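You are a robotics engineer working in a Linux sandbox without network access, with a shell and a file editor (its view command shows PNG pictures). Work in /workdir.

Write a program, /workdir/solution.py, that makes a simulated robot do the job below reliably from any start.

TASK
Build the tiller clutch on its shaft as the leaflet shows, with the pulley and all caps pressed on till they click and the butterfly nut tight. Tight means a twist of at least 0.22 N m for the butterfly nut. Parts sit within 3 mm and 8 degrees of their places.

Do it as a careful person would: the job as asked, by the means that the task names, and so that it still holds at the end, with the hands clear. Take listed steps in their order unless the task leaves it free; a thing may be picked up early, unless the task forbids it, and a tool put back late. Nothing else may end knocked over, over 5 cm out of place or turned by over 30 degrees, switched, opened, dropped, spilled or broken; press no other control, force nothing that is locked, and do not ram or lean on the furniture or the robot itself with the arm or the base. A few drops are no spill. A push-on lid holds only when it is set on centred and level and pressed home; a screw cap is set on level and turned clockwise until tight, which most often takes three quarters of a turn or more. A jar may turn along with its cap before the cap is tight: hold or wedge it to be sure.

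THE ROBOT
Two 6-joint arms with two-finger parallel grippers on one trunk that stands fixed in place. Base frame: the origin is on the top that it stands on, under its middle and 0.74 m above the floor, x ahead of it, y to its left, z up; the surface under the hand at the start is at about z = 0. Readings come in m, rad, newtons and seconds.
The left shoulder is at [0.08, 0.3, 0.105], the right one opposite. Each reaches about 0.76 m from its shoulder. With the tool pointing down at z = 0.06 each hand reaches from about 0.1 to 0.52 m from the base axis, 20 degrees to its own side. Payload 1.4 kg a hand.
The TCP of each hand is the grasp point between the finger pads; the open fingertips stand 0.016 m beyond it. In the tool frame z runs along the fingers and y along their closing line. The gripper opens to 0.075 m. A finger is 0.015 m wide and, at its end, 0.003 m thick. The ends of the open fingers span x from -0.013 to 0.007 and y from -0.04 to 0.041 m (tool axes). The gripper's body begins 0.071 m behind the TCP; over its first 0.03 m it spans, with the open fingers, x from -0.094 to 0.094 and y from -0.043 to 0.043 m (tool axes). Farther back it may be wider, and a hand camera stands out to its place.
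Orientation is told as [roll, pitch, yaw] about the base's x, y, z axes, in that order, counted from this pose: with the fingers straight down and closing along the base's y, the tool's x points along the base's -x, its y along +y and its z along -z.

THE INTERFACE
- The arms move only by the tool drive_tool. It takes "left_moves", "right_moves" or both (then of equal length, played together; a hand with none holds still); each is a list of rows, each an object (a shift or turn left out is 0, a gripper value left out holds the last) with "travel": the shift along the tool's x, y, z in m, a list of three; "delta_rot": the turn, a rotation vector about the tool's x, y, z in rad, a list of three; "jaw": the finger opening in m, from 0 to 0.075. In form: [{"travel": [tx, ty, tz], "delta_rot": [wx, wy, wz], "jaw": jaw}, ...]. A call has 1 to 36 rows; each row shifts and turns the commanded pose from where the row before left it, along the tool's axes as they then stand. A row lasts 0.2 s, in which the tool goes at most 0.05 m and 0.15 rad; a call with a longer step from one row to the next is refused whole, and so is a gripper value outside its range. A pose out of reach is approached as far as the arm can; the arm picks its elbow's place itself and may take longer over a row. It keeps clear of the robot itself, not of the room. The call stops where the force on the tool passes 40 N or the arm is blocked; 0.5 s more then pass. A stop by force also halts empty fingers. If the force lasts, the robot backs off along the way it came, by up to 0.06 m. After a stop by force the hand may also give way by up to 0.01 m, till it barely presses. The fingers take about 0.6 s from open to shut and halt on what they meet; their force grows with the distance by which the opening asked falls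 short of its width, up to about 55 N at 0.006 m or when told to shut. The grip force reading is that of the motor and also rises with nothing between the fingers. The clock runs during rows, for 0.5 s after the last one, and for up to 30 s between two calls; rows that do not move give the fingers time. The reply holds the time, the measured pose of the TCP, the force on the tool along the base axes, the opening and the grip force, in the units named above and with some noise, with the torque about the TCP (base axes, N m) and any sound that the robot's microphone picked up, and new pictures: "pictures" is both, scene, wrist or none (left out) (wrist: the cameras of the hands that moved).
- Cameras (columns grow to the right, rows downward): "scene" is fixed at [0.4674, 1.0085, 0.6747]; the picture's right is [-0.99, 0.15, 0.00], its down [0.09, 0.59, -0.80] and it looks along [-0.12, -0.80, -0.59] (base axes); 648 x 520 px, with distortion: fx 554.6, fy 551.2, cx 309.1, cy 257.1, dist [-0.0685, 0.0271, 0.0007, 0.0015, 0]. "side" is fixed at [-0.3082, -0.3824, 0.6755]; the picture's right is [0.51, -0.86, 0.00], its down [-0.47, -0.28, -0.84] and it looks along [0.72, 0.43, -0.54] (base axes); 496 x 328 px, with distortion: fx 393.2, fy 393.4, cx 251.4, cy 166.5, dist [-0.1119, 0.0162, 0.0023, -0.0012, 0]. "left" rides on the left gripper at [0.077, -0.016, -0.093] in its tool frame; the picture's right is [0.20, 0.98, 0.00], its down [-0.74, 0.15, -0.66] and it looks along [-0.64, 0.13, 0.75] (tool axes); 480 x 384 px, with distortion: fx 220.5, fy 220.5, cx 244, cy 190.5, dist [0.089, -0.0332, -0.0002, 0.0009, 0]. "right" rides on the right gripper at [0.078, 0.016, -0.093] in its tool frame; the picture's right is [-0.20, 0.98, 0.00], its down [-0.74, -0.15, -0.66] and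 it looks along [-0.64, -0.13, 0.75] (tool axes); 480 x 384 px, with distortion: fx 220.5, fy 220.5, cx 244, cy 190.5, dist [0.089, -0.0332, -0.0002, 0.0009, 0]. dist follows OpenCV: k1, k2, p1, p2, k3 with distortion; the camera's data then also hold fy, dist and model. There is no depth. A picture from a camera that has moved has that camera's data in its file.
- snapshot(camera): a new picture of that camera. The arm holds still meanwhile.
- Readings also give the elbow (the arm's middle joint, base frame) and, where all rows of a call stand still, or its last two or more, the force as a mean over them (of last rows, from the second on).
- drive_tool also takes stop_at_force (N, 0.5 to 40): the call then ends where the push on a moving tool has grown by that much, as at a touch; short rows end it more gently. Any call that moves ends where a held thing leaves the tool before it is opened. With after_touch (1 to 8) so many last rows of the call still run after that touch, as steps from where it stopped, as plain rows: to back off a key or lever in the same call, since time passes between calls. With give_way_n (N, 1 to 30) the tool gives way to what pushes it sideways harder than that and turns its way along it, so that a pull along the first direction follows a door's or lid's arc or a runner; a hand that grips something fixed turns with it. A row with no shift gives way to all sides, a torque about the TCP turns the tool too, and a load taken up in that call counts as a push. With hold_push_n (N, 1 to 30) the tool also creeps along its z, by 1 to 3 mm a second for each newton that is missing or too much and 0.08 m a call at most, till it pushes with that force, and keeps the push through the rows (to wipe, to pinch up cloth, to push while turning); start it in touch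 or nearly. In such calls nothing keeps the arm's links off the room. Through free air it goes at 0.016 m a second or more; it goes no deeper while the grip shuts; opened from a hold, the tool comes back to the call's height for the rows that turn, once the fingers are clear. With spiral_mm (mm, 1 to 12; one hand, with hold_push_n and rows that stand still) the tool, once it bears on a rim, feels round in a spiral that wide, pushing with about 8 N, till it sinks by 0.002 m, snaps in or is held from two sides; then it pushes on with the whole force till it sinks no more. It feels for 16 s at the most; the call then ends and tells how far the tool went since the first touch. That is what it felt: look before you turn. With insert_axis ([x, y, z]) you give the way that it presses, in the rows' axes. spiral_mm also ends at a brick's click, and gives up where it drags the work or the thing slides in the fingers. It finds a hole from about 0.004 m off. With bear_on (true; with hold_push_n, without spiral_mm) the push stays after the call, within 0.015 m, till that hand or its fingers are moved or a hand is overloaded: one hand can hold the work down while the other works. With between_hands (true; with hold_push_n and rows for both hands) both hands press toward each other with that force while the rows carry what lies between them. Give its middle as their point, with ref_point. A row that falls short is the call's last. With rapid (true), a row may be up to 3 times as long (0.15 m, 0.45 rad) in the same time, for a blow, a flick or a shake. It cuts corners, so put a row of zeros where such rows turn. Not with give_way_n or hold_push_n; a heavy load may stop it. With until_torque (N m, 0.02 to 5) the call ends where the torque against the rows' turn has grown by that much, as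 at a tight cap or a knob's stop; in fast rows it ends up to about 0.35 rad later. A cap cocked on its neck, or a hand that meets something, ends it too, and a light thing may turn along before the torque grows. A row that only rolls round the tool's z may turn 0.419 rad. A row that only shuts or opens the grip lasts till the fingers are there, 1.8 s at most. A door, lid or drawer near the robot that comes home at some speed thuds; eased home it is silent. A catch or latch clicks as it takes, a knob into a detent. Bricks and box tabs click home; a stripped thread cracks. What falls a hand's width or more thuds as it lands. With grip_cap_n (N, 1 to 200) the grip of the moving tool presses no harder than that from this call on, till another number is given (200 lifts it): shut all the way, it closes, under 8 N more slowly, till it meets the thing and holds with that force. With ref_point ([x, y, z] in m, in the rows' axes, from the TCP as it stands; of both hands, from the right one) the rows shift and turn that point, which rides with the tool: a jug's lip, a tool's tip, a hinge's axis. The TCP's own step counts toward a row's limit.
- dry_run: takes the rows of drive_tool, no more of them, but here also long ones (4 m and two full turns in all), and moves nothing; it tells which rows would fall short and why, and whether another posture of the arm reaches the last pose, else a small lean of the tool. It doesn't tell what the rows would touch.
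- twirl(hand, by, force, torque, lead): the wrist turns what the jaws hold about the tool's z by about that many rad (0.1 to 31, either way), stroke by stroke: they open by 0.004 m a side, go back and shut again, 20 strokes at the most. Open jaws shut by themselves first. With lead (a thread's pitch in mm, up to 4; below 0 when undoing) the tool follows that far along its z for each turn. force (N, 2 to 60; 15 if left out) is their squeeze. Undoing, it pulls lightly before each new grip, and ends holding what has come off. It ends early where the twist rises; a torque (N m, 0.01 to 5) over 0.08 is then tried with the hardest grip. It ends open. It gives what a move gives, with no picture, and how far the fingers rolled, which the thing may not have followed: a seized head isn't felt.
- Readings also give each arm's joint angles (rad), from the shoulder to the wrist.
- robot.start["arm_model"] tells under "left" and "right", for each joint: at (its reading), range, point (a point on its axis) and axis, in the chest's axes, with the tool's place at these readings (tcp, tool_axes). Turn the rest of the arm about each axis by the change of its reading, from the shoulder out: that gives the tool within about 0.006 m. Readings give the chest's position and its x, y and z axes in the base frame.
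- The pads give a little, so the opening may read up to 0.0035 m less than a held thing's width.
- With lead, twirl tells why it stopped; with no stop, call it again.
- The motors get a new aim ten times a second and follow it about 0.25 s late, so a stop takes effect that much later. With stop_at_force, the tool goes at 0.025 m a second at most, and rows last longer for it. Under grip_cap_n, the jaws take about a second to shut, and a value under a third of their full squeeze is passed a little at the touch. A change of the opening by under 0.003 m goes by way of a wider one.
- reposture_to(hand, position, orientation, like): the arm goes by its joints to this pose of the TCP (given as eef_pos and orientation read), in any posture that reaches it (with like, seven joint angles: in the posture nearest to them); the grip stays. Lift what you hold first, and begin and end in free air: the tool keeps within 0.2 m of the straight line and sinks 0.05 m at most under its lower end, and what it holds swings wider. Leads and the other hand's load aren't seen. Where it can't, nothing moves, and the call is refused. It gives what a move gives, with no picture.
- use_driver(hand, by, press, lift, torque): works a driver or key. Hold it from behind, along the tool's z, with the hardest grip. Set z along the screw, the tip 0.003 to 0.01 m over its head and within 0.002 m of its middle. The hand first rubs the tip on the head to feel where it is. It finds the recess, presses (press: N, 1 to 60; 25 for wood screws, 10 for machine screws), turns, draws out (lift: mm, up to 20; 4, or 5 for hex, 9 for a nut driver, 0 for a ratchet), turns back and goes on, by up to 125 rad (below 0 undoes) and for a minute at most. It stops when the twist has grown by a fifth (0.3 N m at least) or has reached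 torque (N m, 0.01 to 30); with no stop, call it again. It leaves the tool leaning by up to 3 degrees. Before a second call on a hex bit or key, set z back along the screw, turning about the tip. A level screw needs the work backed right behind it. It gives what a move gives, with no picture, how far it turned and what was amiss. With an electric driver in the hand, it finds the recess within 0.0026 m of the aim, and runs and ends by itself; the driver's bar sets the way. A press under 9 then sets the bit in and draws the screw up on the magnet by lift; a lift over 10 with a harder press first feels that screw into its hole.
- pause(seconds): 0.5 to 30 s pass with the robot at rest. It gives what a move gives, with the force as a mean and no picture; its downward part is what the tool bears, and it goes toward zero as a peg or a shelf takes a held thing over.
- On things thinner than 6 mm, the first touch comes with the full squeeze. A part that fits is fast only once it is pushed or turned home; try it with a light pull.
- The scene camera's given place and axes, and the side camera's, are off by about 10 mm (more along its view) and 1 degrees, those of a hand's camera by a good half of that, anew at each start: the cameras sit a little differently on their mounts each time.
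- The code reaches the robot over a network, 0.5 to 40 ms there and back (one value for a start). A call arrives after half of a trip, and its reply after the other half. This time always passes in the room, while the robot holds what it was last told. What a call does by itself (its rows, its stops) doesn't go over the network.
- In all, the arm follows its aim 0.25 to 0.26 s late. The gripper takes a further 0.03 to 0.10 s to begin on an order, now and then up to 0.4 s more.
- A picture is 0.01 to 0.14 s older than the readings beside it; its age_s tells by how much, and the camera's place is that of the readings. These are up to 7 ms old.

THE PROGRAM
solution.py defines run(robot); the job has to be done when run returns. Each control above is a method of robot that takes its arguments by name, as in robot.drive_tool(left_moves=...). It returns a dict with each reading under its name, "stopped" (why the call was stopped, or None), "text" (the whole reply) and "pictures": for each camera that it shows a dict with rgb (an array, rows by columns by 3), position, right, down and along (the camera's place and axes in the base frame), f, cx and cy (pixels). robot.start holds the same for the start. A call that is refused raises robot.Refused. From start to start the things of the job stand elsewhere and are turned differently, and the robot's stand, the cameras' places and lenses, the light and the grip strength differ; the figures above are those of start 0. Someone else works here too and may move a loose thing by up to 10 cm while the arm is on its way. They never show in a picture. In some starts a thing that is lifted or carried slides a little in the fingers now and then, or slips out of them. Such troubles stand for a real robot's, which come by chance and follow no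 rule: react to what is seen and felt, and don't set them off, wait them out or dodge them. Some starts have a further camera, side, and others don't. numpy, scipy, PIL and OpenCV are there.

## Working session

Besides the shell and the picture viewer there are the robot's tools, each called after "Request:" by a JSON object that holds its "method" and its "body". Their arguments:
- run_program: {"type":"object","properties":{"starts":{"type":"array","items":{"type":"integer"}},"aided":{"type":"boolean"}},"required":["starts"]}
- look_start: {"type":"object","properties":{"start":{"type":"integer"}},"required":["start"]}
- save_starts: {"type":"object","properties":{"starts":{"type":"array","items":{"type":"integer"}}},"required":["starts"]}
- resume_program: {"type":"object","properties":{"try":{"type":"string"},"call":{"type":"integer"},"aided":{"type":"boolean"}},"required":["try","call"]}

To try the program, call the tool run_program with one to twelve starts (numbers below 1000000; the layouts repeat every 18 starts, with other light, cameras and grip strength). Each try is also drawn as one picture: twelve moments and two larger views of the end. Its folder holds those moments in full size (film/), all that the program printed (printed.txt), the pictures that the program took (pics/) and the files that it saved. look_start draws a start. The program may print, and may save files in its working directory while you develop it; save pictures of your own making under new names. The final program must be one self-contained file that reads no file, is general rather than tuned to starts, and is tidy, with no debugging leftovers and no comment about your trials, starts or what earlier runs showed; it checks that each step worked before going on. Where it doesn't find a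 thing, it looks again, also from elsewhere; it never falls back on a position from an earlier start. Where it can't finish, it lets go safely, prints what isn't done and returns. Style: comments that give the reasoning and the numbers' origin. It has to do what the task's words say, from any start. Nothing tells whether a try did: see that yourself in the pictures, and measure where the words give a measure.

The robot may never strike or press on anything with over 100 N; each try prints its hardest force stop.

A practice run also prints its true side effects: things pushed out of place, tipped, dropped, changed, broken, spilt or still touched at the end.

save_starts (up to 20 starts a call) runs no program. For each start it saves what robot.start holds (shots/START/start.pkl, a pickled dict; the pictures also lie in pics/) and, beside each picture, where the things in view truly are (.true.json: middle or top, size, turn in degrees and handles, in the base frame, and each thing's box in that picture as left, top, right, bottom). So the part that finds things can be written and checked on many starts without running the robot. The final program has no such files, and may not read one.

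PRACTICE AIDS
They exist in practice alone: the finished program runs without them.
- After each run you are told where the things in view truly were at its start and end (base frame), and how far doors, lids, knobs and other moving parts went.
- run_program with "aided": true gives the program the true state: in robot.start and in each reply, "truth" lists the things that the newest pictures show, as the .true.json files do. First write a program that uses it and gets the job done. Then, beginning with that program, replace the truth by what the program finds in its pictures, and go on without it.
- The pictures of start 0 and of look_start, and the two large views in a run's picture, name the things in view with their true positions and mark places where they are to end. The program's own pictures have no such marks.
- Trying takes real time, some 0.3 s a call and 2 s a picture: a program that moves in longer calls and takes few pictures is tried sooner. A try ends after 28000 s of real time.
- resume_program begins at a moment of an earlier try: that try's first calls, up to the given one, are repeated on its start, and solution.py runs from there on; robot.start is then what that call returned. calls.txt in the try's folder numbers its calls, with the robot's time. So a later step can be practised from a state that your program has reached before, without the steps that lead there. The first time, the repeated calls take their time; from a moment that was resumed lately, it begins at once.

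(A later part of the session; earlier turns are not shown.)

```bash
cd /workdir && wc -l src/*.py && cat src/00_head.py src/05_debug.py src/10_frames.py src/20_shapes.py src/25_parts.py
```

```text
   11 src/00_head.py
    2 src/05_debug.py
  166 src/10_frames.py
   83 src/20_shapes.py
  118 src/25_parts.py
   88 src/27_kinds.py
   26 src/28_steps.py
  128 src/30_views.py
  294 src/40_arm.py
   77 src/50_finding.py
   80 src/55_spotting.py
  172 src/60_room.py
  213 src/70_bench.py
   78 src/80_planning.py
  158 src/85_handling.py
   61 src/87_nut.py
   43 src/90_run.py
 1798 total
"""Builds the tiller clutch on its shaft."""

from collections import namedtuple
from copy import copy
from functools import partial

import cv2
import numpy as np
from scipy.sparse.csgraph import dijkstra
from scipy.spatial import cKDTree
from scipy.spatial.transform import Rotation
def note(*args):  #D
    pass  #D
# --------------------------------------------------------------------------------------------
# Frames. A pose is a 4 x 4 matrix; every helper also takes whole stacks of them.
# --------------------------------------------------------------------------------------------

MM = 0.001
DEG = np.pi / 180
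X, Y, Z = 0, 1, 2


def shift(x=0.0, y=0.0, z=0.0):
    place = np.stack(np.broadcast_arrays(x, y, z), -1)
    pose = np.tile(np.eye(4), place.shape[:-1] + (1, 1))
    pose[..., :3, 3] = place
    return pose


def turn(axis, angle):
    i, j = (axis + 1) % 3, (axis + 2) % 3
    pose = np.tile(np.eye(4), np.shape(angle) + (1, 1))
    pose[..., i, i] = pose[..., j, j] = np.cos(angle)
    pose[..., j, i] = np.sin(angle)
    pose[..., i, j] = -pose[..., j, i]
    return pose


def inverse(pose):
    back = np.zeros_like(pose)
    back[..., :3, :3] = np.swapaxes(pose[..., :3, :3], -1, -2)
    back[..., :3, 3:] = -back[..., :3, :3] @ pose[..., :3, 3:]
    back[..., 3, 3] = 1
    return back


def motion(six):
    """The pose for six numbers: a shift and a rotation vector."""
    six = np.array(six, float)
    pose = shift(six[..., 0], six[..., 1], six[..., 2])
    spin = Rotation.from_rotvec(six[..., 3:].reshape(-1, 3))
    pose[..., :3, :3] = spin.as_matrix().reshape(six.shape[:-1] + (3, 3))
    return pose


def between(first, second):
    """The shift and rotation vector that lead from one pose to another, in the first one's axes."""
    pose = inverse(first) @ second
    spin = Rotation.from_matrix(pose[..., :3, :3].reshape(-1, 3, 3)).as_rotvec()
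    return np.concatenate([pose[..., :3, 3], spin.reshape(pose.shape[:-2] + (3,))], -1)


def carry(pose, points):
    """Points given in a pose's frame, told in the frame that the pose is given in."""
    return np.asarray(points) @ np.swapaxes(pose[..., :3, :3], -1, -2) + pose[..., None, :3, 3]


def flat(x, y, yaw=0.0, z=0.0):
    return shift(x, y, z) @ turn(Z, yaw)


def yaw_of(pose):
    return np.arctan2(pose[..., 1, 0], pose[..., 0, 0])


def lean_of(pose):
    return np.arccos(np.clip(pose[..., 2, 2], -1, 1))


def length(vectors):
    return np.sqrt(np.square(vectors).sum(-1))


def unit(vectors):
    return vectors / np.maximum(length(vectors), 1e-12)[..., None]


def apart(first, second):
    """The distance between two poses as seen from above."""
    return length(first[..., :2, 3] - second[..., :2, 3])


def combinations(*choices):
    """Every way to take one value from each list, as one array for each list."""
    return [values.ravel() for values in np.meshgrid(*choices, indexing="ij")]


def spread(shifts, turns, frame=np.eye(4)):
    """The covariance of a pose that is unsure by so much along and about the axes of frame."""
    step = 1e-5
    moves = between(np.eye(4), frame @ motion(step * np.eye(6)) @ inverse(frame)) / step
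    sigma = np.r_[np.broadcast_to(shifts, 3), np.broadcast_to(turns, 3)]
    return (moves.T * sigma**2) @ moves


# --------------------------------------------------------------------------------------------
# The arm as its motors tell it. Lengths and ranges are those of robot.start["arm_model"].
# --------------------------------------------------------------------------------------------

SHOULDER = 0.02
UPPER_ARM = 0.264
FOREARM = (-0.06, 0.245)
WRIST = 0.074
WRIST_TO_TOOL = shift(0.044, 0, 0.1664)
LOWEST = np.array([-2.58, -1.536, 0.035, -1.536, -1.536, -2.06])
HIGHEST = np.array([2.58, 2.06, 3.05, 1.536, 1.536, 2.06])
STRAIGHT_ELBOW = -np.arctan2(*FOREARM)
DOWNWARD = turn(Y, np.pi)


def links(q):
    """The frames of upper arm, forearm, wrist, hand and tool, in the frame of the arm's foot."""
    upper = turn(Z, q[..., 0]) @ shift(SHOULDER) @ turn(Y, q[..., 1])
    fore = upper @ shift(z=UPPER_ARM) @ turn(Y, q[..., 2])
    wrist = fore @ shift(FOREARM[0], 0, FOREARM[1]) @ turn(Y, q[..., 3])
    hand = wrist @ shift(z=WRIST) @ turn(X, q[..., 4])
    return upper, fore, wrist, hand, hand @ turn(Z, q[..., 5]) @ WRIST_TO_TOOL


def posture(tool):
    """The elbow-up joint angles for a tool pose in the foot's frame; NaN where it is too far."""
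    x, y, z = np.moveaxis((tool @ inverse(WRIST_TO_TOOL))[..., :3, 3], -1, 0)
    swing = np.arctan2(y, x)
    rest = turn(Z, -swing) @ tool
    pitch = np.arctan2(rest[..., 0, 2], rest[..., 2, 2]) % (2 * np.pi)
    out = np.hypot(x, y) - SHOULDER - WRIST * np.sin(pitch)
    up = z - WRIST * np.cos(pitch)
    fore = np.hypot(*FOREARM)
    cosine = (out**2 + up**2 - UPPER_ARM**2 - fore**2) / (2 * UPPER_ARM * fore)
    bend = np.arccos(np.where(abs(cosine) <= 1, cosine, np.nan))
    shoulder = np.arctan2(out, up) - np.arctan2(fore * np.sin(bend), UPPER_ARM + fore * cosine)
    elbow = bend + STRAIGHT_ELBOW
    side = np.arcsin(np.clip(-rest[..., 1, 2], -1, 1))
    roll = np.arctan2(rest[..., 1, 0], rest[..., 1, 1])
    return np.stack([swing, shoulder, elbow, pitch - shoulder - elbow, side, roll], -1)


def leeway(q):
    """How far (rad) a posture is from a joint's end, or from having the wrist over the foot.

    There the swing is undefined, and the robot refuses the rows.
    """
    upper, fore, wrist = np.moveaxis(np.cumsum(q[..., 1:4], -1), -1, 0)
    out = UPPER_ARM * np.sin(upper) + np.hypot(*FOREARM) * np.sin(fore - STRAIGHT_ELBOW) + WRIST * np.sin(wrist)
    return np.nan_to_num(np.minimum(np.minimum(q - LOWEST, HIGHEST - q).min(-1), 3 * out - 0.05), nan=-1.0)


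def weight_on_joints(q):
    """The torque of the arm's own weight at each joint, from rough link masses in kg."""
    frames = links(q)
    shoulder, elbow, wrist, hand = (frame[..., :3, 3] for frame in frames[:4])
    axes = [frames[0][..., :3, Y]] * 3 + [frames[3][..., :3, X]]
    masses = (
        (1.5, (shoulder + elbow) / 2, 1),
        (1.0, (elbow + wrist) / 2, 2),
        (0.85, hand - 0.02 * axes[3], 3),
        (0.7, hand + 0.06 * frames[3][..., :3, Z], 4),
    )
    torque = np.zeros(q.shape)
    for mass, centre, bearers in masses:
        for joint in range(bearers):
            lever, axis = centre - frames[joint][..., :3, 3], axes[joint]
            torque[..., joint + 1] += 9.81 * mass * (lever[..., X] * axis[..., Y] - lever[..., Y] * axis[..., X])
    return torque


def hand_at(heading, pitch=0.0, side=0.0):
    """Fingers down with the camera behind the heading, then tipped ahead and to the side."""
    return turn(Z, heading) @ turn(X, side) @ turn(Y, -pitch) @ DOWNWARD
# --------------------------------------------------------------------------------------------
# Shapes. A shape is a function that tells which edges are seen from an eye, all in mm in the
# thing's own frame. An edge is a row: a point, the direction of the edge (the thing lies to
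# its left as seen from the eye) and the kind of contrast to expect across it.
# --------------------------------------------------------------------------------------------

ANY, WARMER, BRIGHTER, DARKER = range(4)


def circle(radius, x=0.0, y=0.0):
    return arc(radius, 0, 360, 36, x, y)[:-1]


def arc(radius, first, last, pieces, x=0.0, y=0.0):
    angle = np.linspace(first, last, pieces + 1) * DEG
    return np.c_[x + radius * np.cos(angle), y + radius * np.sin(angle)]


def rectangle(half_x, half_y, x=0.0):
    return np.array([[1, 1], [-1, 1], [-1, -1], [1, -1]]) * [half_x, half_y] + [x, 0.0]


def strokes(starts, ends, kind, gap=1.5):
    """Edge points spread evenly over some straight lines, about gap apart."""
    starts, ends = np.reshape(starts, (-1, 3)), np.reshape(ends, (-1, 3))
    marks = np.r_[0, np.cumsum(length(ends - starts))]
    count = int(np.ceil(marks[-1] / gap))
    along = (np.arange(count) + 0.5) * marks[-1] / max(count, 1)
    line = np.searchsorted(marks, along) - 1
    way = unit(ends - starts)[line]
    return np.c_[starts[line] + way * (along - marks[line])[:, None], way, np.full(count, kind)]


def loop(outline, z, kind, gap=1.5):
    """All of a level, counter-clockwise outline."""
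    corners = np.c_[outline, np.full(len(outline), z)]
    return strokes(corners, np.roll(corners, -1, 0), kind, gap)


def facing(eye, edges):
    """Which points of a loop lie on walls that are turned toward the eye."""
    toward = eye - edges[:, :3]
    return toward[:, X] * edges[:, 4] - toward[:, Y] * edges[:, 3] > 0


def from_side(eye, edges):
    """A level loop as it runs for an eye that may be under it."""
    edges[eye[Z] < edges[:, Z], 3:6] *= -1
    return edges


def prism(eye, outline, low, high, kind, chamfer=0.0, gap=1.5):
    """The silhouette of an upright prism whose upper edge may be chamfered."""
    foot, head = loop(outline, low, kind, gap), loop(outline, high - chamfer, kind, gap)
    foot = foot[facing(eye, foot) == (eye[Z] > low)]
    head = head[facing(eye, head) != (eye[Z] > high)]
    # Where the chamfer is turned away from the eye, its upper edge is the one that shows.
    slope = np.c_[head[:, 4], -head[:, 3], np.ones(len(head))]
    hidden = ((eye - head[:, :3]) * slope).sum(1) < 0
    head[hidden, :3] += chamfer * slope[hidden] * [-1, -1, 1]
    corners = np.c_[outline, np.full(len(outline), low)]
    front = facing(eye, np.c_[corners, np.roll(corners, -1, 0) - corners])
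    rising, falling = corners[~front & np.roll(front, 1)], corners[front & ~np.roll(front, 1)]
    up = [0, 0, high - chamfer - low]
    flanks = strokes(np.r_[rising, falling + up], np.r_[rising + up, falling], kind, gap)
    return np.r_[from_side(eye, foot), from_side(eye, head), flanks]


def bore(eye, outline, low, high, kind=DARKER, gap=1.2):
    """The mouth of a hole, at the end that the eye sees."""
    return from_side(eye, loop(outline, high if eye[Z] > high else low, kind, gap))


def unhidden(eye, edges, posts):
    """The edges that are not behind any upright cylinder (x, y, radius, low, high)."""
    posts, points = np.array(posts, float), edges[:, None, :3]
    ray = eye - points + 1e-9
    ends = np.clip([(posts[:, 3] + 0.3 - points[..., Z]) / ray[..., Z], (posts[:, 4] - 0.3 - points[..., Z]) / ray[..., Z]], 0, 1)
    to_axis = posts[:, :2] - points[..., :2]
    nearest = (to_axis * ray[..., :2]).sum(-1) / np.square(ray[..., :2]).sum(-1)
    nearest = np.clip(nearest, ends.min(0), ends.max(0))
    inside = length(to_axis - nearest[..., None] * ray[..., :2]) < posts[:, 2] - 0.3
    return edges[~(inside & (ends[0] != ends[1])).any(1)]
# --------------------------------------------------------------------------------------------
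# The clutch. All sizes are in mm, measured by fitting these shapes to close pictures.
# --------------------------------------------------------------------------------------------

# The base's frame lies on the table under the shaft, with the label toward -x.
ROTOR_TOP, COLLAR_TOP, SHANK_TOP, SHAFT_TOP = 44.6, 65.0, 96.6, 123.0
PIVOT_TOP, GUIDE_TOP, PIN_CIRCLE = 63.4, 54.7, 33.0
SHOE_ANGLES = (95, 215, 335)
# A shoe's frame lies at the centre of its arc; its holes are 35 degrees to either side.
PIVOT_HOLE, GUIDE_HOLE = arc(PIN_CIRCLE, -35, 35, 1)
PIVOT_PINS = arc(PIN_CIRCLE, 60, 300, 2)
GUIDE_PINS = arc(PIN_CIRCLE, 130, 370, 2)
SHAFT = [(0, 0, 9.8, ROTOR_TOP, COLLAR_TOP), (0, 0, 5.8, COLLAR_TOP, SHANK_TOP), (0, 0, 4.75, SHANK_TOP, SHAFT_TOP)]
PINS = [(x, y, 3.2, ROTOR_TOP, PIVOT_TOP) for x, y in PIVOT_PINS] + [(x, y, 2.25, ROTOR_TOP, GUIDE_TOP) for x, y in GUIDE_PINS]
BASE_POSTS = [(0, 0, 30, 10, 39.6), (0, 0, 42.3, 39.6, ROTOR_TOP)] + SHAFT + PINS
SHOE_OUTLINE = np.r_[arc(41.1, -52, -30, 3), arc(43.9, -30, 48, 12), arc(41.1, 48, 52, 1), arc(23, 52, -52, 10)]


def base_shape(eye, posts=()):
    """The base with its rotor and shaft; posts stand for the things that hide some of it."""
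    far = loop(rectangle(69.85, 75.03), 8.3, WARMER, 4)
    # The plate's near sides show two edges close together, and the fit needs to know of both.
    near = np.r_[loop(rectangle(69.26, 74.12), 0, DARKER, 7), loop(rectangle(68.6, 73.5), 7.5, BRIGHTER, 7)]
    outward = np.c_[near[:, 4], -near[:, 3], near[:, 5]]
    edges = [far[~facing(eye, far)], near[facing(eye - 0.2 * eye[Z] * outward, near)]]
    edges.append(loop(rectangle(6.3, 42.1, -60.9), 10.3, BRIGHTER, 2.8))
    edges.append(prism(eye, circle(42.3), 39.6, ROTOR_TOP, ANY, gap=3.5))
    for x, y, radius, low, high in SHAFT + PINS:
        post = prism(eye, circle(radius, x, y), low + 1, high, DARKER if high == GUIDE_TOP else ANY, 0.5, 2)
        edges.append(post[post[:, Z] > low + 1.1])
    return unhidden(eye, np.concatenate(edges), BASE_POSTS + list(posts))


def shoe_shape(eye):
    holes = [bore(eye, circle(radius, *at), 0, 13, gap=0.6) for radius, at in ((3.6, PIVOT_HOLE), (2.8, GUIDE_HOLE))]
    return np.concatenate([prism(eye, SHOE_OUTLINE, 0, 13, ANY), *holes])


def pin_cap_shape(eye):
    return prism(eye, circle(6.9), 0, 9.65, WARMER, 1.35, 1)


def thread_cap_shape(eye):
    return prism(eye, circle(7.4), 0, 13.8, WARMER, 2.8, 1)


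def sleeve_shape(eye):
    rim = loop(circle(9.5), 27.4, BRIGHTER)
    return np.r_[prism(eye, circle(9.7), 0.8, 27.4, WARMER), rim[facing(eye, rim)], bore(eye, circle(6.3), 0.8, 27.4)]


def thrust_washer_shape(eye):
    return np.r_[prism(eye, circle(16.75), 0, 2.9, ANY), bore(eye, circle(6.4), 0, 2.9, ANY)]


def top_washer_shape(eye):
    return np.r_[prism(eye, circle(13.8), 0, 2.9, ANY), bore(eye, circle(5.4), 0, 2.9, ANY)]


def board_shape(eye):
    return prism(eye, rectangle(55, 28), 0, 10, WARMER, gap=3)


def pulley_shape(eye):
    edges = [loop(circle(28.2), 17.4, WARMER), prism(eye, circle(28.05), 0.8, 2, ANY, gap=4), bore(eye, circle(15.15), 0, 17.4)]
    return unhidden(eye, np.concatenate(edges), [(0, 0, 28, 15.3, 17.4), (0, 0, 19, 2.5, 15.3)])


def drum_shape(eye):
    edges = [prism(eye, circle(48.5), 0, 27, ANY, 2.7, 2.5), loop(circle(15.1), 48.8, BRIGHTER, 2), bore(eye, circle(10.2), 0, 48.8)]
    return unhidden(eye, np.concatenate(edges), [(0, 0, 15.1, 27, 48.8)])


def nut_shape(eye):
    """The nut's sides mirror the table, so only its top ring and the ridges of its wings count."""
    ridge = np.array([[7.4, -2, 12.7], [10.3, -2, 20.9], [16.9, -2, 21.8], [16.9, 2, 21.8], [10.3, 2, 20.9], [7.4, 2, 12.7]])
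    edges = [loop(circle(8.57), 12, WARMER, 1.2), bore(eye, circle(5.23), 0, 12.15, ANY)]
    for side in (1, -1):
        wing = strokes(ridge[:-1] * [side, side, 1], ridge[1:] * [side, side, 1], WARMER, 0.8)
        edges.append(wing[(wing[:, Z] > 19.5) | (side * eye[X] < 0.3 * eye[Z])])
    return unhidden(eye, np.concatenate(edges), [(x, 0, 2.5, 4, 17) for x in (-17, -13, 13, 17)])


# Of a finger, in mm in the tool's frame: x, the distance from its inner face, and z.
FINGER_EDGES = np.array([
    [[5.72, 3.04, 15.0], [5.75, 7.31, -8.9]],
    [[6.04, 7.52, -11.0], [5.82, 24.42, -50.8]],
    [[-42.87, 1.72, -24.9], [-7.04, -0.24, 15.0]],
    [[6.03, 0.2, 16.0], [6.03, 2.8, 16.0]],
])
# Its cross sections from the tip to the root: z, the x of its back, and its thickness.
FINGER_SECTIONS = np.array([[16, -6.3, 3], [-10, -29.5, 7.4], [-28, -46, 15], [-42, -66, 21], [-52, -94, 26]])
FINGER_FRONT = 5.8


def finger_shape(opening, eye):
    ends = FINGER_EDGES + [0, opening / MM / 2, 0]
    mirrored = ends * [1, -1, 1]
    return strokes(np.r_[ends[:, 1], mirrored[:, 0]], np.r_[ends[:, 0], mirrored[:, 1]], DARKER, 1.2)


def finger_corners(opening, z=FINGER_SECTIONS[:, 0]):
    """The corners of both fingers' cross sections at these z, in metres: finger, section, corner."""
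    back, thick = (np.interp(-np.asarray(z), -FINGER_SECTIONS[:, 0], FINGER_SECTIONS[:, i]) for i in (1, 2))
    half = opening / MM / 2
    corners = [np.broadcast_arrays(x, y, z) for x in (FINGER_FRONT, back) for y in (half, half + thick)]
    finger = np.transpose(corners, (2, 0, 1)) * MM
    return np.array([finger, finger * [1, -1, 1]])


# The leaflet's frame lies under its middle with y toward its back; the sheet leans that way.
SHEET = shift(0, -0.095, 0.003) @ turn(X, 62 * DEG)
SHEET_HEIGHT = 297


def leaflet_shape(eye):
    edges = loop(rectangle(210, SHEET_HEIGHT / 2) + [0, SHEET_HEIGHT / 2], 0, BRIGHTER, 7)
    return np.c_[carry(SHEET, edges[:, :3] * MM) / MM, edges[:, 3:6] @ SHEET[:3, :3].T, edges[:, 6]]
```

```bash
cd /workdir && cat src/27_kinds.py src/28_steps.py src/30_views.py
```

```text
ROUND = np.arange(0, 360, 10) * DEG
GREY, YELLOW, RED = range(3)
FINGERTIPS = shift(z=0.016)
WIDEST = 0.075


class Hold:
    """A way to hold a part: the width across the grip (mm) and the tool's poses in the part's frame.

    The fingertips go to x, y and z (mm), with the hand at one of the headings (degrees).
    """

    def __init__(self, width, z, headings=0, x=0, y=0):
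        # A tipped finger's corner dips and falls behind, so it is held that much higher and farther on.
        pitch = np.arange(-0.6, 0.96, 0.1)
        tipped = shift(5 * MM * np.sin(pitch), 0, FINGER_FRONT * MM * abs(np.sin(pitch))) @ hand_at(0, pitch)
        places = flat(x * MM, y * MM, np.multiply(headings, DEG), z * MM).reshape(-1, 1, 4, 4)
        self.width, self.grasps = width * MM, (places @ tipped @ inverse(FINGERTIPS)).reshape(-1, 4, 4)

    def opening(self, spare):
        return min(self.width + spare, WIDEST)


class Kind:
    """A kind of part, with sizes in mm in its own frame.

    par: the usual score of its shape in a clear picture. posts: cylinders (x, y, radius, low,
    high) that enclose it. holds: the first is the one to fit it with. alike: the turns that leave
    it the same. x: where its middle lies.
    """

    def __init__(self, name, shape, par, hue, posts, holds, alike=ROUND, x=0.0):
        self.name, self.shape, self.par, self.hue, self.posts = name, shape, par, hue, posts
        self.holds, self.alike = holds, np.array(alike)
        self.middle = shift(x * MM, 0, max(post[-1] for post in posts) * MM / 2)

    def outline(self, eye):
        """Its shape against any background."""
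        return self.shape(eye) * [1, 1, 1, 1, 1, 1, 0]


SHOE_POSTS = [(x, y, 11, 0, 13) for x, y in arc(33, -36, 36, 4)]
# Fingers across a shoe's width would foul the shaft, so it is fitted held from end to end.
SHOE_HOLDS = [Hold(64.8, 5, (0, 180), 25.3), Hold(21, 3, np.add.outer((-90, 90), (-20, 0, 20)), *arc(33.4, -20, 20, 2).T)]
NUT_POSTS = [(0, 0, 9, 0, 12)] + [(x, 0, 3, 3, 22) for x in (-17, -12, 12, 17)]
NUT_HOLDS = [Hold(18, 3, (-18, 0, 18)), Hold(39.3, 7, 90)]
BOARD_POSTS = [(x, y, 16, 0, 10) for x in (-42, -21, 0, 21, 42) for y in (-15, 15)] + [(x, 0, 7, 0, 27) for x in (-28, 28)]
# The washers wait on the shoulders of the board's two pegs.
PEGS = shift(np.array([-28, 28]) * MM, 0, 21 * MM)

SHOE = Kind("shoe", shoe_shape, 0.73, GREY, SHOE_POSTS, SHOE_HOLDS, [0], 25.3)
PIN_CAP = Kind("pin cap", pin_cap_shape, 0.86, YELLOW, [(0, 0, 7, 0, 10)], [Hold(14, 2.5)])
THRUST_WASHER = Kind("thrust washer", thrust_washer_shape, 0.68, YELLOW, [(0, 0, 17, 0, 3)], [Hold(34, -2.5)])
SLEEVE = Kind("bearing sleeve", sleeve_shape, 0.72, YELLOW, [(0, 0, 10, 0, 28)], [Hold(20, 13)])
DRUM = Kind("drum", drum_shape, 0.7, GREY, [(0, 0, 48.5, 0, 26), (0, 0, 15, 26, 50)], [Hold(30, 32)])
PULLEY = Kind("pulley", pulley_shape, 0.72, GREY, [(0, 0, 28, 0, 18)], [Hold(56, 1)])
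TOP_WASHER = Kind("top washer", top_washer_shape, 0.7, GREY, [(0, 0, 14, 0, 3)], [Hold(28, -2.5)])
NUT = Kind("butterfly nut", nut_shape, 0.66, GREY, NUT_POSTS, NUT_HOLDS, [0, np.pi])
THREAD_CAP = Kind("thread cap", thread_cap_shape, 0.86, RED, [(0, 0, 7.5, 0, 14)], [Hold(15, 3.5)])
BOARD = Kind("peg board", board_shape, 0.75, YELLOW, BOARD_POSTS, [Hold(56, 2)], [0, np.pi])


class Thing:
    """A part: its pose in the room, and in the tool's frame (grip) while it is held.

    merit tells how good the best picture of it was.
    """

    def __init__(self, kind, pose, merit=0.0):
        self.kind, self.pose, self.merit = kind, pose, merit
        self.grip = None
        self.fitted = False

    @property
    def middle(self):
        return self.pose @ self.kind.middle

    def move_to(self, pose):
        """Takes a new pose, of those that look alike the one nearest to the old."""
        poses = pose @ turn(Z, self.kind.alike)
        self.pose = poses[length(between(self.pose, poses)[:, 3:]).argmin()]

    def solids(self):
        return [cylinder(self.pose, *post) for post in self.kind.posts]

    def load(self):
        rims = [np.c_[circle(radius, x, y)[::3], np.full(12, low)] for x, y, radius, low, _ in self.kind.posts]
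        return carry(self.grip, np.concatenate(rims) * MM)
class Step:
    """A step of the leaflet: the seats of its parts in the base's frame.

    In mm: their height, the top of the pin or shaft that they go onto, and how far above the seat
    a part that is properly on may come to a halt before it is pressed or screwed (slack).
    """

    def __init__(self, kind, height, top, slack=3.5, places=((0, 0),), yaws=0, clicks=False):
        self.kind, self.clicks = kind, clicks
        self.seats = flat(*np.transpose(places) * MM, np.multiply(yaws, DEG), height * MM)
        self.rise, self.slack = (top - height) * MM, slack * MM


STEPS = [
    Step(SHOE, ROTOR_TOP, PIVOT_TOP, yaws=SHOE_ANGLES),
    Step(PIN_CAP, 58.2, PIVOT_TOP, 5, places=PIVOT_PINS, clicks=True),
    Step(THRUST_WASHER, COLLAR_TOP, SHAFT_TOP),
    Step(SLEEVE, 68, SHAFT_TOP),
    Step(DRUM, 45, SHAFT_TOP),
    Step(PULLEY, 71, SHAFT_TOP, 12, clicks=True),
    Step(TOP_WASHER, 96.3, SHAFT_TOP),
    Step(NUT, 99.3, SHAFT_TOP, 14),
    Step(THREAD_CAP, 114.5, SHAFT_TOP, 6, clicks=True),
]
# A part is brought in this far over the top of its pin.
HOVER = 0.012
# --------------------------------------------------------------------------------------------
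# Pictures: fitting shapes to them.
# --------------------------------------------------------------------------------------------

# From RGB to brightness, blue against red, and green against purple.
OPPONENT = np.float32([[0.3, 0.5, 0.2], [-0.7, 0.0, 0.7], [-0.35, 0.7, -0.35]])

Fit = namedtuple("Fit", "pose spread information score count")


def sample(image, pixels, method=cv2.INTER_LINEAR):
    pixels = np.float32(pixels)
    return cv2.remap(image, pixels[..., 0], pixels[..., 1], method, borderMode=cv2.BORDER_REPLICATE)


def contrast(change, kind):
    """How strongly a change of colour, going outward over an edge, is of the kind expected."""
    size = length(change)
    choices = [size, np.where(change[..., 1] > 0, size, 0), -change[..., 0], change[..., 0]]
    return np.choose(kind.astype(int), choices)


class View:
    """A picture with its lens, the camera's pose in the room, and where the hand doesn't hide it."""

    def __init__(self, picture, pose=None):
        self.rgb = np.asarray(picture["rgb"], np.uint8)
        self.focal = np.array([picture["f"], picture.get("fy", picture["f"])])
        self.centre = np.array([picture["cx"], picture["cy"]])
        self.bend = np.array(picture.get("dist", np.zeros(5)), float)
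        if pose is None:
            pose = shift(*picture["position"])
            axes = np.transpose([picture["right"], picture["down"], picture["along"]])
            pose[:3, :3] = Rotation.from_matrix(axes).as_matrix()
        self.pose = pose
        self.colours = cv2.GaussianBlur(np.float32(self.rgb), (0, 0), 0.6) @ OPPONENT.T
        self.clear = np.zeros(self.rgb.shape[:2], np.uint8)
        self.clear[3:-3, 3:-3] = 1

    def pixels(self, pose, points):
        """Where points that are given in the frame pose show in the picture."""
        local = carry(inverse(self.pose) @ pose, points)
        depth = np.maximum(local[..., Z], 1e-4)
        x, y = local[..., X] / depth, local[..., Y] / depth
        # The lens polynomial only holds inside the picture (r2 < 2), so it is frozen beyond.
        r2 = np.minimum(x * x + y * y, 2.5)
        k1, k2, p1, p2, k3 = self.bend
        gain = 1 + r2 * (k1 + r2 * (k2 + r2 * k3)) + 2 * (p1 * y + p2 * x) * (r2 < 2.5)
        return np.stack([x * gain + p2 * r2, y * gain + p1 * r2], -1) * self.focal + self.centre

    def on_level(self, pixels, z):
        """The points of the room at height z that show at these pixels; NaN above the horizon."""
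        lens = np.r_[np.c_[np.diag(self.focal), self.centre], [[0, 0, 1]]]
        rays = cv2.undistortPoints(np.reshape(pixels, (-1, 1, 2)).astype(float), lens, self.bend)[:, 0]
        rays = np.c_[rays, np.ones(len(rays))] @ self.pose[:3, :3].T
        fall = np.where(rays[:, Z] < -0.05, rays[:, Z], np.nan)
        return self.pose[:3, 3] + rays * ((z - self.pose[Z, 3]) / fall)[:, None]

    def shows(self, pixels):
        seen = sample(self.clear, np.reshape(pixels, (-1, pixels.shape[-2], 2)), cv2.INTER_NEAREST)
        return seen.reshape(pixels.shape[:-1]) > 0

    def edges(self, shape, pose):
        """A shape's edges as seen from here, in metres."""
        return shape((inverse(pose) @ self.pose)[:3, 3] / MM) * [MM, MM, MM, 1, 1, 1, 1]

    def trace(self, pose, edges):
        """The pixels of edges and the outward normals there."""
        at = self.pixels(pose, edges[:, :3])
        way = unit(self.pixels(pose, edges[:, :3] + 1e-4 * edges[:, 3:6]) - at)
        return at, way[..., ::-1] * [-1, 1]

    def scan(self, shape, poses, blur=1.2):
        """A rough score for each of many poses that differ too little to show other edges."""
        edges = self.edges(shape, poses[len(poses) // 2])
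        at, normal = self.trace(poses, edges[:: len(edges) // 100 + 1])
        soft = cv2.GaussianBlur(self.colours, (0, 0), blur)
        change = sample(soft, at + blur * normal) - sample(soft, at - blur * normal)
        strength = contrast(change, edges[:: len(edges) // 100 + 1, 6])
        seen = self.shows(at)
        return (seen * strength / (abs(strength) + 15)).sum(1) / np.maximum(seen.sum(1), 0.6 * seen.shape[1])

    def match(self, at, normal, kind, reach):
        """For each edge point: how many pixels outward the picture's edge lies, and its weight."""
        steps = np.arange(-reach - 1, reach + 1.01, 0.5)
        across = at[:, None] + steps[:, None] * normal[:, None]
        beside = 0.7 * normal[:, None, ::-1] * [1, -1]
        profile = sum(sample(self.colours, across + side * beside, cv2.INTER_CUBIC) for side in (-1, 1)) / 2
        strength = contrast(profile[:, 2:] - profile[:, :-2], kind[:, None])
        before, here, after = strength[:, :-2], strength[:, 1:-1], strength[:, 2:]
        nearness = np.exp(-((steps[2:-2] / reach) ** 2))
        merit = np.where((here >= before) & (here > after) & (here > 3), np.minimum(here, 40), 0) * nearness
        best = np.arange(len(at)), merit.argmax(1)
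        before, here, after = before[best], here[best], after[best]
        offset = steps[2:-2][best[1]] + 0.25 * (before - after) / np.minimum(before - 2 * here + after, -1e-6)
        found = merit[best] > 0
        return np.where(found, offset, 0), np.where(found, here**2 / (here**2 + 64), 0)

    def fit(self, shape, guess, doubt, reaches=(5, 3, 2, 2), first=None):
        """Fits a shape's pose to the picture, given a guess with the covariance doubt.

        The score is the share of the shape's visible edges that the picture bears out.
        """
        prior = np.linalg.inv(doubt + 1e-12 * np.eye(6))
        pose = guess if first is None else first
        for reach in reaches:
            edges = self.edges(shape, pose)
            at, normal = self.trace(pose, edges)
            seen = self.shows(at) if len(at) else np.zeros(0, bool)
            if seen.sum() < 8:
                return Fit(guess, doubt, np.zeros((6, 6)), 0.0, 0)
            edges, at, normal = edges[seen], at[seen], normal[seen]
            offset, weight = self.match(at, normal, edges[:, 6], reach)
            moved = self.pixels(pose @ shift(*(1e-6 * np.eye(3))), edges[:, :3])
            gain = ((moved - at) * normal).sum(-1).T / 1e-6
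            gain = np.c_[gain, np.cross(edges[:, :3], gain)]
            pull, step = prior @ between(guess, pose), np.zeros(6)
            for tolerance in reach * np.array([1, 0.5, 0.3, 0.25]):
                trust = weight / (1 + ((offset - gain @ step) / tolerance) ** 2)
                information = (gain.T * trust) @ gain / EDGE_NOISE**2
                step = np.linalg.solve(information + prior, gain.T @ (trust * offset) / EDGE_NOISE**2 - pull)
            pose = pose @ motion(step)
        score = np.mean(weight * np.exp(-(((offset - gain @ step) / 0.9) ** 2)))
        return Fit(pose, np.linalg.inv(information + prior), information, score, len(at))


# Edges are found to 0.25 px, but neighbours err alike, so each one counts for less.
EDGE_NOISE = 0.7
```

```bash
cd /workdir && cat src/40_arm.py
```

```text
# --------------------------------------------------------------------------------------------
# An arm: where it truly is, how it moves, and what its camera sees.
# --------------------------------------------------------------------------------------------

# What sets the true hand apart from the read one, and how large each error is on this robot.
ZERO, FOOT, SAG, PLAY, MOUNT = (slice(i, i + 6) for i in range(0, 30, 6))
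USUAL_ERRORS = np.zeros(30)
USUAL_ERRORS[SAG] = np.array([0, 0.1, 0.1, 0.15, 0.15, 0]) * DEG
USUAL_ERRORS[PLAY] = np.array([-0.13, -0.03, -0.03, -0.03, -0.07, -0.12]) * DEG
ERROR_SIZES = np.r_[
    np.full(6, 2 * DEG),
    [8 * MM, 8 * MM, 6 * MM, 0.7 * DEG, 0.7 * DEG, 0.01 * DEG],
    np.full(6, 0.1 * DEG),
    np.array([0.08, 0.03, 0.03, 0.05, 0.06, 0.1]) * DEG,
    [6 * MM] * 3 + [0.3 * DEG] * 3,
]
# What this model leaves unexplained at each joint.
JOINT_NOISE = np.array([0.06, 0.05, 0.05, 0.08, 0.08, 0.1]) * DEG
# A motor turns this far to either side while it takes up its gear's play.
PLAY_WIDTH = 0.2 * DEG
# Friction holds each joint this far behind its aim; the motors pull with so many N m per rad.
LAG = np.array([0.2, 0.5, 0.45, 0.35, 0.2, 0.3]) * DEG
STIFFNESS = np.array([80, 80, 80, 40, 15, 15])
# The readings are nearly right in this posture, whatever the joints' zeros are off by.
MIDWAY = posture(shift(0.3) @ DOWNWARD)
LEVERS = np.c_[(links(MIDWAY + 1e-6 * np.eye(6))[-1] - links(MIDWAY)[-1])[:, :2, 3] / 1e-6, np.zeros((6, 4))]
FEET = {"left": shift(0.06, 0.3, 0.105), "right": shift(0.06, -0.3, 0.105)}


class Setback(Exception):
    """A step didn't work this time."""


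class Arm:
    def __init__(self, side, link):
        self.side, self.link = side, link
        self.errors = USUAL_ERRORS.copy()
        self.play = np.zeros(6)
        self.q = None
        self.read(link.robot.start)
        self.mount = inverse(self.told) @ View(link.robot.start["pictures"][side]).pose
        self.aim, self.bias, self.jaw = self.told, np.zeros(6), WIDEST

    def read(self, reply):
        self.told = shift(*reply[f"{self.side}_eef_pos"])
        self.told[:3, :3] = Rotation.from_euler("xyz", reply[f"{self.side}_orientation"]).as_matrix() @ DOWNWARD[:3, :3]
        angles = np.array(reply[f"{self.side}_joint angles"])
        mirror = 1 if self.side == "right" else -1
        q = (angles[[0, 1, 3, 4, 5, 6]] - [0, 0, 0, 0, np.pi / 2, 0]) * [mirror, 1, 1, 1, mirror, mirror]
        # The joint angles are rounded more coarsely than the position, so it refines them.
        weights = np.array([10, 10, 10, 1, 1, 1])
        miss = between(self.told_tool(q + 1e-5 * np.eye(7, 6)), self.told) * weights
        gain = (miss[6] - miss[:6]).T / 1e-5
        q = q + np.linalg.solve(gain.T @ gain + 0.1 * np.eye(6), gain.T @ miss[6])
        if self.q is not None:
            self.play = np.clip(self.play + (q - self.q) / PLAY_WIDTH, -1, 1)
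        self.q = q
        self.opening = reply[f"{self.side}_opening"]
        self.force = np.array(reply.get(f"{self.side}_mean force", reply[f"{self.side}_contact_force"]))
        self.torque = np.array(reply[f"{self.side}_wrist_torque"])

    def told_tool(self, q):
        return FEET[self.side] @ links(q)[-1]

    def foot(self, errors):
        return FEET[self.side] @ motion(errors[..., FOOT] - errors[..., ZERO] @ LEVERS)

    def frames(self, q, play=0.0, errors=None):
        """The true frames of the links in the room when the motors read q."""
        errors = self.errors if errors is None else errors
        true = q + errors[..., ZERO] + errors[..., SAG] * weight_on_joints(q) + errors[..., PLAY] * play
        foot = self.foot(errors)
        return [foot @ frame for frame in links(true)]

    def camera(self, q, play=0.0, errors=None):
        errors = self.errors if errors is None else errors
        return self.frames(q, play, errors)[-1] @ motion(errors[..., MOUNT]) @ self.mount

    @property
    def eye(self):
        """The camera's pose in the tool's frame."""
        return motion(self.errors[MOUNT]) @ self.mount

    @property
    def tool(self):
        return self.frames(self.q, self.play)[-1]

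    def solve(self, tool):
        """The motor angles that truly bring the tool from where it is to this pose in the room."""
        q = posture(inverse(self.foot(self.errors)) @ tool) - self.errors[ZERO]
        q = q - self.errors[SAG] * weight_on_joints(q)
        ahead = q - self.q - self.errors[PLAY] * self.play
        return q - self.errors[PLAY] * np.clip(self.play + 2 * ahead / PLAY_WIDTH, -1, 1)

    def drive(self, postures=(), rest=0, **options):
        """One call that leads the motors' aim through these postures, then rests so many rows."""
        poses = np.concatenate([[self.aim], self.told_tool(np.reshape(postures, (-1, 6)))])
        poses = np.concatenate([poses[:1], *map(line, poses, poses[1:])] + [poses[-1:]] * rest)
        steps = np.round(between(poses[:-1], poses[1:]), 8).tolist()
        rows = [{"travel": step[:3], "delta_rot": step[3:], "jaw": float(self.jaw)} for step in steps]
        reply = self.link.call("drive_tool", **{f"{self.side}_moves": rows}, **options)
        stopped = reply["stopped"] or "out of reach" * ("out of reach" in reply["text"])
        self.aim = poses[-1]
        # Either of these sets the aims of both arms back to where their tools are.
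        for arm in self.link.arms if stopped else ():
            arm.aim = arm.told
        return stopped

    def set_jaw(self, opening, **options):
        self.jaw = min(max(opening, 0.0), WIDEST)
        self.drive(rest=3, **options)

    def follow(self, path, pace=1.0, free=True):
        """Goes through these postures, easing in and out so that the soft joints don't swing.

        Each joint is aimed ahead by its lag. What a free move still misses, as under a load, is
        kept as a bias for the next.
        """
        path = densely(np.r_[[self.q], path], 0.01)
        poses = self.told_tool(path)
        steps = between(poses[:-1], poses[1:])
        effort = np.max([length(steps[:, :3]) / 0.04, length(steps[:, 3:]) / 0.115, abs(np.diff(path, axis=0)).max(1) / 0.15], 0)
        marks = np.r_[0, np.cumsum(effort / pace)]
        count = int(np.ceil(marks[-1] + min(2, 2 * marks[-1]))) or 1
        speed = np.minimum(1, np.minimum(np.arange(count) + 1, count - np.arange(count)) / 3)
        stops = np.cumsum(speed) / speed.sum() * marks[-1]
        rows = np.transpose([np.interp(stops, marks, joint) for joint in path.T])
        aims = rows + self.bias + LAG * np.tanh(np.diff(np.r_[[self.q], rows], axis=0) / (0.02 * DEG))
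        for batch in np.array_split(np.arange(count), count // 31 + 1):
            stopped = self.drive(aims[batch])
            miss = between(self.told, self.told_tool(rows[batch[-1]]))
            if stopped or free and (length(miss[:3]) > 0.02 or length(miss[3:]) > 0.1):
                raise Setback(f"the {self.side} arm didn't get through ({stopped or 'it fell short'})")
        if free:
            self.bias = np.clip(self.bias + 0.5 * (rows[-1] - self.q), -1.5 * DEG, 1.5 * DEG)

    def slide(self, tool, pace=0.5, free=True):
        """Goes straight to a true pose."""
        path = self.solve(line(self.tool, tool, 0.005))
        if leeway(path).min() < -0.02:
            raise Setback(f"the {self.side} arm can't reach there")
        self.follow(path, pace, free)

    def settle(self, tool):
        """Goes slowly to a true pose in free air, and again while that leaves it over 2 mm off."""
        for _ in range(4):
            self.slide(tool, 0.2)
            if length((self.tool - tool)[:3, 3]) < 2 * MM:
                break

    def give(self, q, push):
        """How far beyond postures to aim for the fingertips to push straight down (N).

        Aiming straight below would also push sideways, since the wrist is the softest joint.
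        """
        heights = (self.frames(q[..., None, :] + 1e-5 * np.eye(7, 6))[-1] @ shift(z=0.01))[..., Z, 3]
        return push * (heights[..., 6:] - heights[..., :6]) / 1e-5 / STIFFNESS

    def bear(self, push=0.0):
        """Pushes straight down on what the fingers hold; with no push, takes the strain out of the arm."""
        aims = [posture(inverse(FEET[self.side]) @ self.aim), self.q + self.bias + self.give(self.q, push)]
        self.drive(densely(np.array(aims), 0.02)[1:], rest=2)

    def look(self, picture=None):
        picture = picture or self.link.call("snapshot", camera=self.side)["pictures"][self.side]
        view = View(picture, self.camera(self.q, self.play))
        view.arm, view.q, view.play = self, self.q, self.play
        corners = finger_corners(self.opening)
        rack = np.transpose(combinations((-94, 8), (-80, 0, 80), (-56, -90))) * MM
        for piece in [rack] + [finger[i : i + 2] for finger in corners for i in range(len(finger) - 1)]:
            outline = cv2.convexHull(np.int32(np.round(view.pixels(self.tool, piece.reshape(-1, 3)))))
            cv2.fillConvexPoly(view.clear, outline, 0)
            cv2.polylines(view.clear, [outline], True, 0, 3)
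        return view

    def see_own_fingers(self, picture):
        """Finds how the camera sits on its mount from where the open fingers show."""
        view, shape = View(picture, self.mount), partial(finger_shape, self.opening)
        poses = shift(*combinations(*[np.arange(-18, 18.1, 1.5) * MM] * 3))
        first = poses[view.scan(shape, poses, 1.8).argmax()]
        doubt = spread(ERROR_SIZES[MOUNT][:3], ERROR_SIZES[MOUNT][3:], self.mount)
        self.fingers = view.fit(shape, np.eye(4), doubt, first=first)
        self.errors[MOUNT] = between(self.fingers.pose, np.eye(4))
        return self.fingers.score


def densely(path, step):
    """A path of postures with more of them put in, at most step (rad) apart."""
    pieces = [np.linspace(a, b, int(abs(b - a).max() / step) + 2)[1:] for a, b in zip(path, path[1:])]
    return np.concatenate([path[:1], *pieces])


def line(first, last, step=0.046):
    """Poses along the straight way from one pose to another, without the first; at most a row apart."""
    move = between(first, last)
    count = int(max(length(move[:3]) / step, length(move[3:]) / (3.2 * step))) + 1
    return first @ motion(np.arange(1, count + 1)[:, None] / count * move)


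class Link:
    """The connection to the robot; it keeps both arms' readings up to date and counts the clicks."""

    def __init__(self, robot):
        self.robot = robot
        self.arms = [Arm(side, self) for side in FEET]
        self.clicks = 0

    def call(self, name, **arguments):
        try:
            reply = getattr(self.robot, name)(**arguments)
        except self.robot.Refused as refusal:
            raise Setback(f"{name} was refused: {refusal}") from refusal
        for arm in self.arms:
            if f"{arm.side}_eef_pos" in reply:
                arm.read(reply)
        # A part snaps as it takes, and pops if it comes off again.
        sounds = str(reply.get("heard"))
        self.clicks += sounds.count("snap") - sounds.count("pop")
        return reply


Sighting = namedtuple("Sighting", "arm q play pose whitening")


class Calibration:
    """Finds both arms' errors and the base's place together, from pictures of the base."""

    def __init__(self, arms, base):
        self.arms, self.sightings = arms, []
        self.place = np.r_[base[:2, 3], yaw_of(base)]
        self.sizes = np.r_[ERROR_SIZES, ERROR_SIZES, 0.02, 0.02, 5 * DEG]
        self.doubt = np.diag(self.sizes**2)
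        self.adjust()

    @property
    def base(self):
        return flat(*self.place)

    def columns(self, arm):
        return np.r_[30 * self.arms.index(arm) + np.arange(30), 60:63]

    def predict(self, arm, q, play):
        """The base's pose in the camera's frame, and how it changes with each unknown."""
        state = np.r_[arm.errors, self.place] + 1e-6 * np.eye(34, 33)[:, None]
        seen = inverse(arm.camera(q, play, state[..., :30])) @ flat(state[..., 30], state[..., 31], state[..., 32])
        return seen[33], np.moveaxis(between(seen[33], seen[:33]), 0, -1) / 1e-6

    def wobble(self, view):
        """The covariance that the joints' noise gives to the base's pose in a view."""
        seen = inverse(view.arm.camera(view.q + JOINT_NOISE * np.eye(7, 6), view.play)) @ self.base
        moves = between(seen[6], seen[:6])
        return moves.T @ moves + spread(0.1 * MM, 0.02 * DEG)

    def doubt_in(self, view):
        gain, columns = self.predict(view.arm, view.q[None], view.play)[1][0], self.columns(view.arm)
        return gain @ self.doubt[np.ix_(columns, columns)] @ gain.T + self.wobble(view)

    def news(self, arm, q):
        """How much a sight of the base from each posture would tell; from 0.2 m it is good to 0.4 mm."""
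        poses, gain = self.predict(arm, q, np.zeros(6))
        columns, far = self.columns(arm), length(poses[:, :3, 3])[:, None] / 0.2
        gain = gain / np.where(np.arange(6) < 3, 0.4 * MM * far**2, 0.12 * DEG * far)[..., None]
        return np.linalg.slogdet(np.eye(6) + gain @ self.doubt[np.ix_(columns, columns)] @ np.swapaxes(gain, 1, 2))[1]

    def add(self, view, fit):
        noise = np.linalg.inv(fit.information + np.eye(6)) + self.wobble(view)
        whitening = np.linalg.cholesky(np.linalg.inv(noise)).T
        self.sightings.append(Sighting(view.arm, view.q, view.play, inverse(view.pose) @ fit.pose, whitening))
        self.adjust()

    def adjust(self):
        """Least squares over all sightings; those that disagree with the rest count for less."""
        for round_ in range(3):
            state = np.concatenate([arm.errors for arm in self.arms] + [self.place])
            normal = np.diag(self.sizes**-2.0)
            pull = normal @ (np.r_[USUAL_ERRORS, USUAL_ERRORS, self.place] - state)
            for arm in self.arms:
                columns = self.columns(arm)
                mount = columns[MOUNT]
                normal[np.ix_(mount, mount)] += arm.fingers.information
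                pull[mount] += arm.fingers.information @ (between(arm.fingers.pose, np.eye(4)) - arm.errors[MOUNT])
                own = [sighting[1:] for sighting in self.sightings if sighting.arm is arm]
                if own:
                    q, play, poses, whitening = map(np.array, zip(*own))
                    seen, gain = self.predict(arm, q, play)
                    miss, gain = (whitening @ between(seen, poses)[..., None])[..., 0], whitening @ gain
                    trust = 1 / (1 + (round_ > 0) * np.square(miss).sum(1) / 30)
                    normal[np.ix_(columns, columns)] += np.einsum("n,nij,nik->jk", trust, gain, gain)
                    pull[columns] += np.einsum("n,nij,ni->j", trust, gain, miss)
            self.doubt = np.linalg.inv(normal)
            state = state + self.doubt @ pull
            self.place = state[60:]
            for arm in self.arms:
                arm.errors = state[self.columns(arm)[:30]]
```

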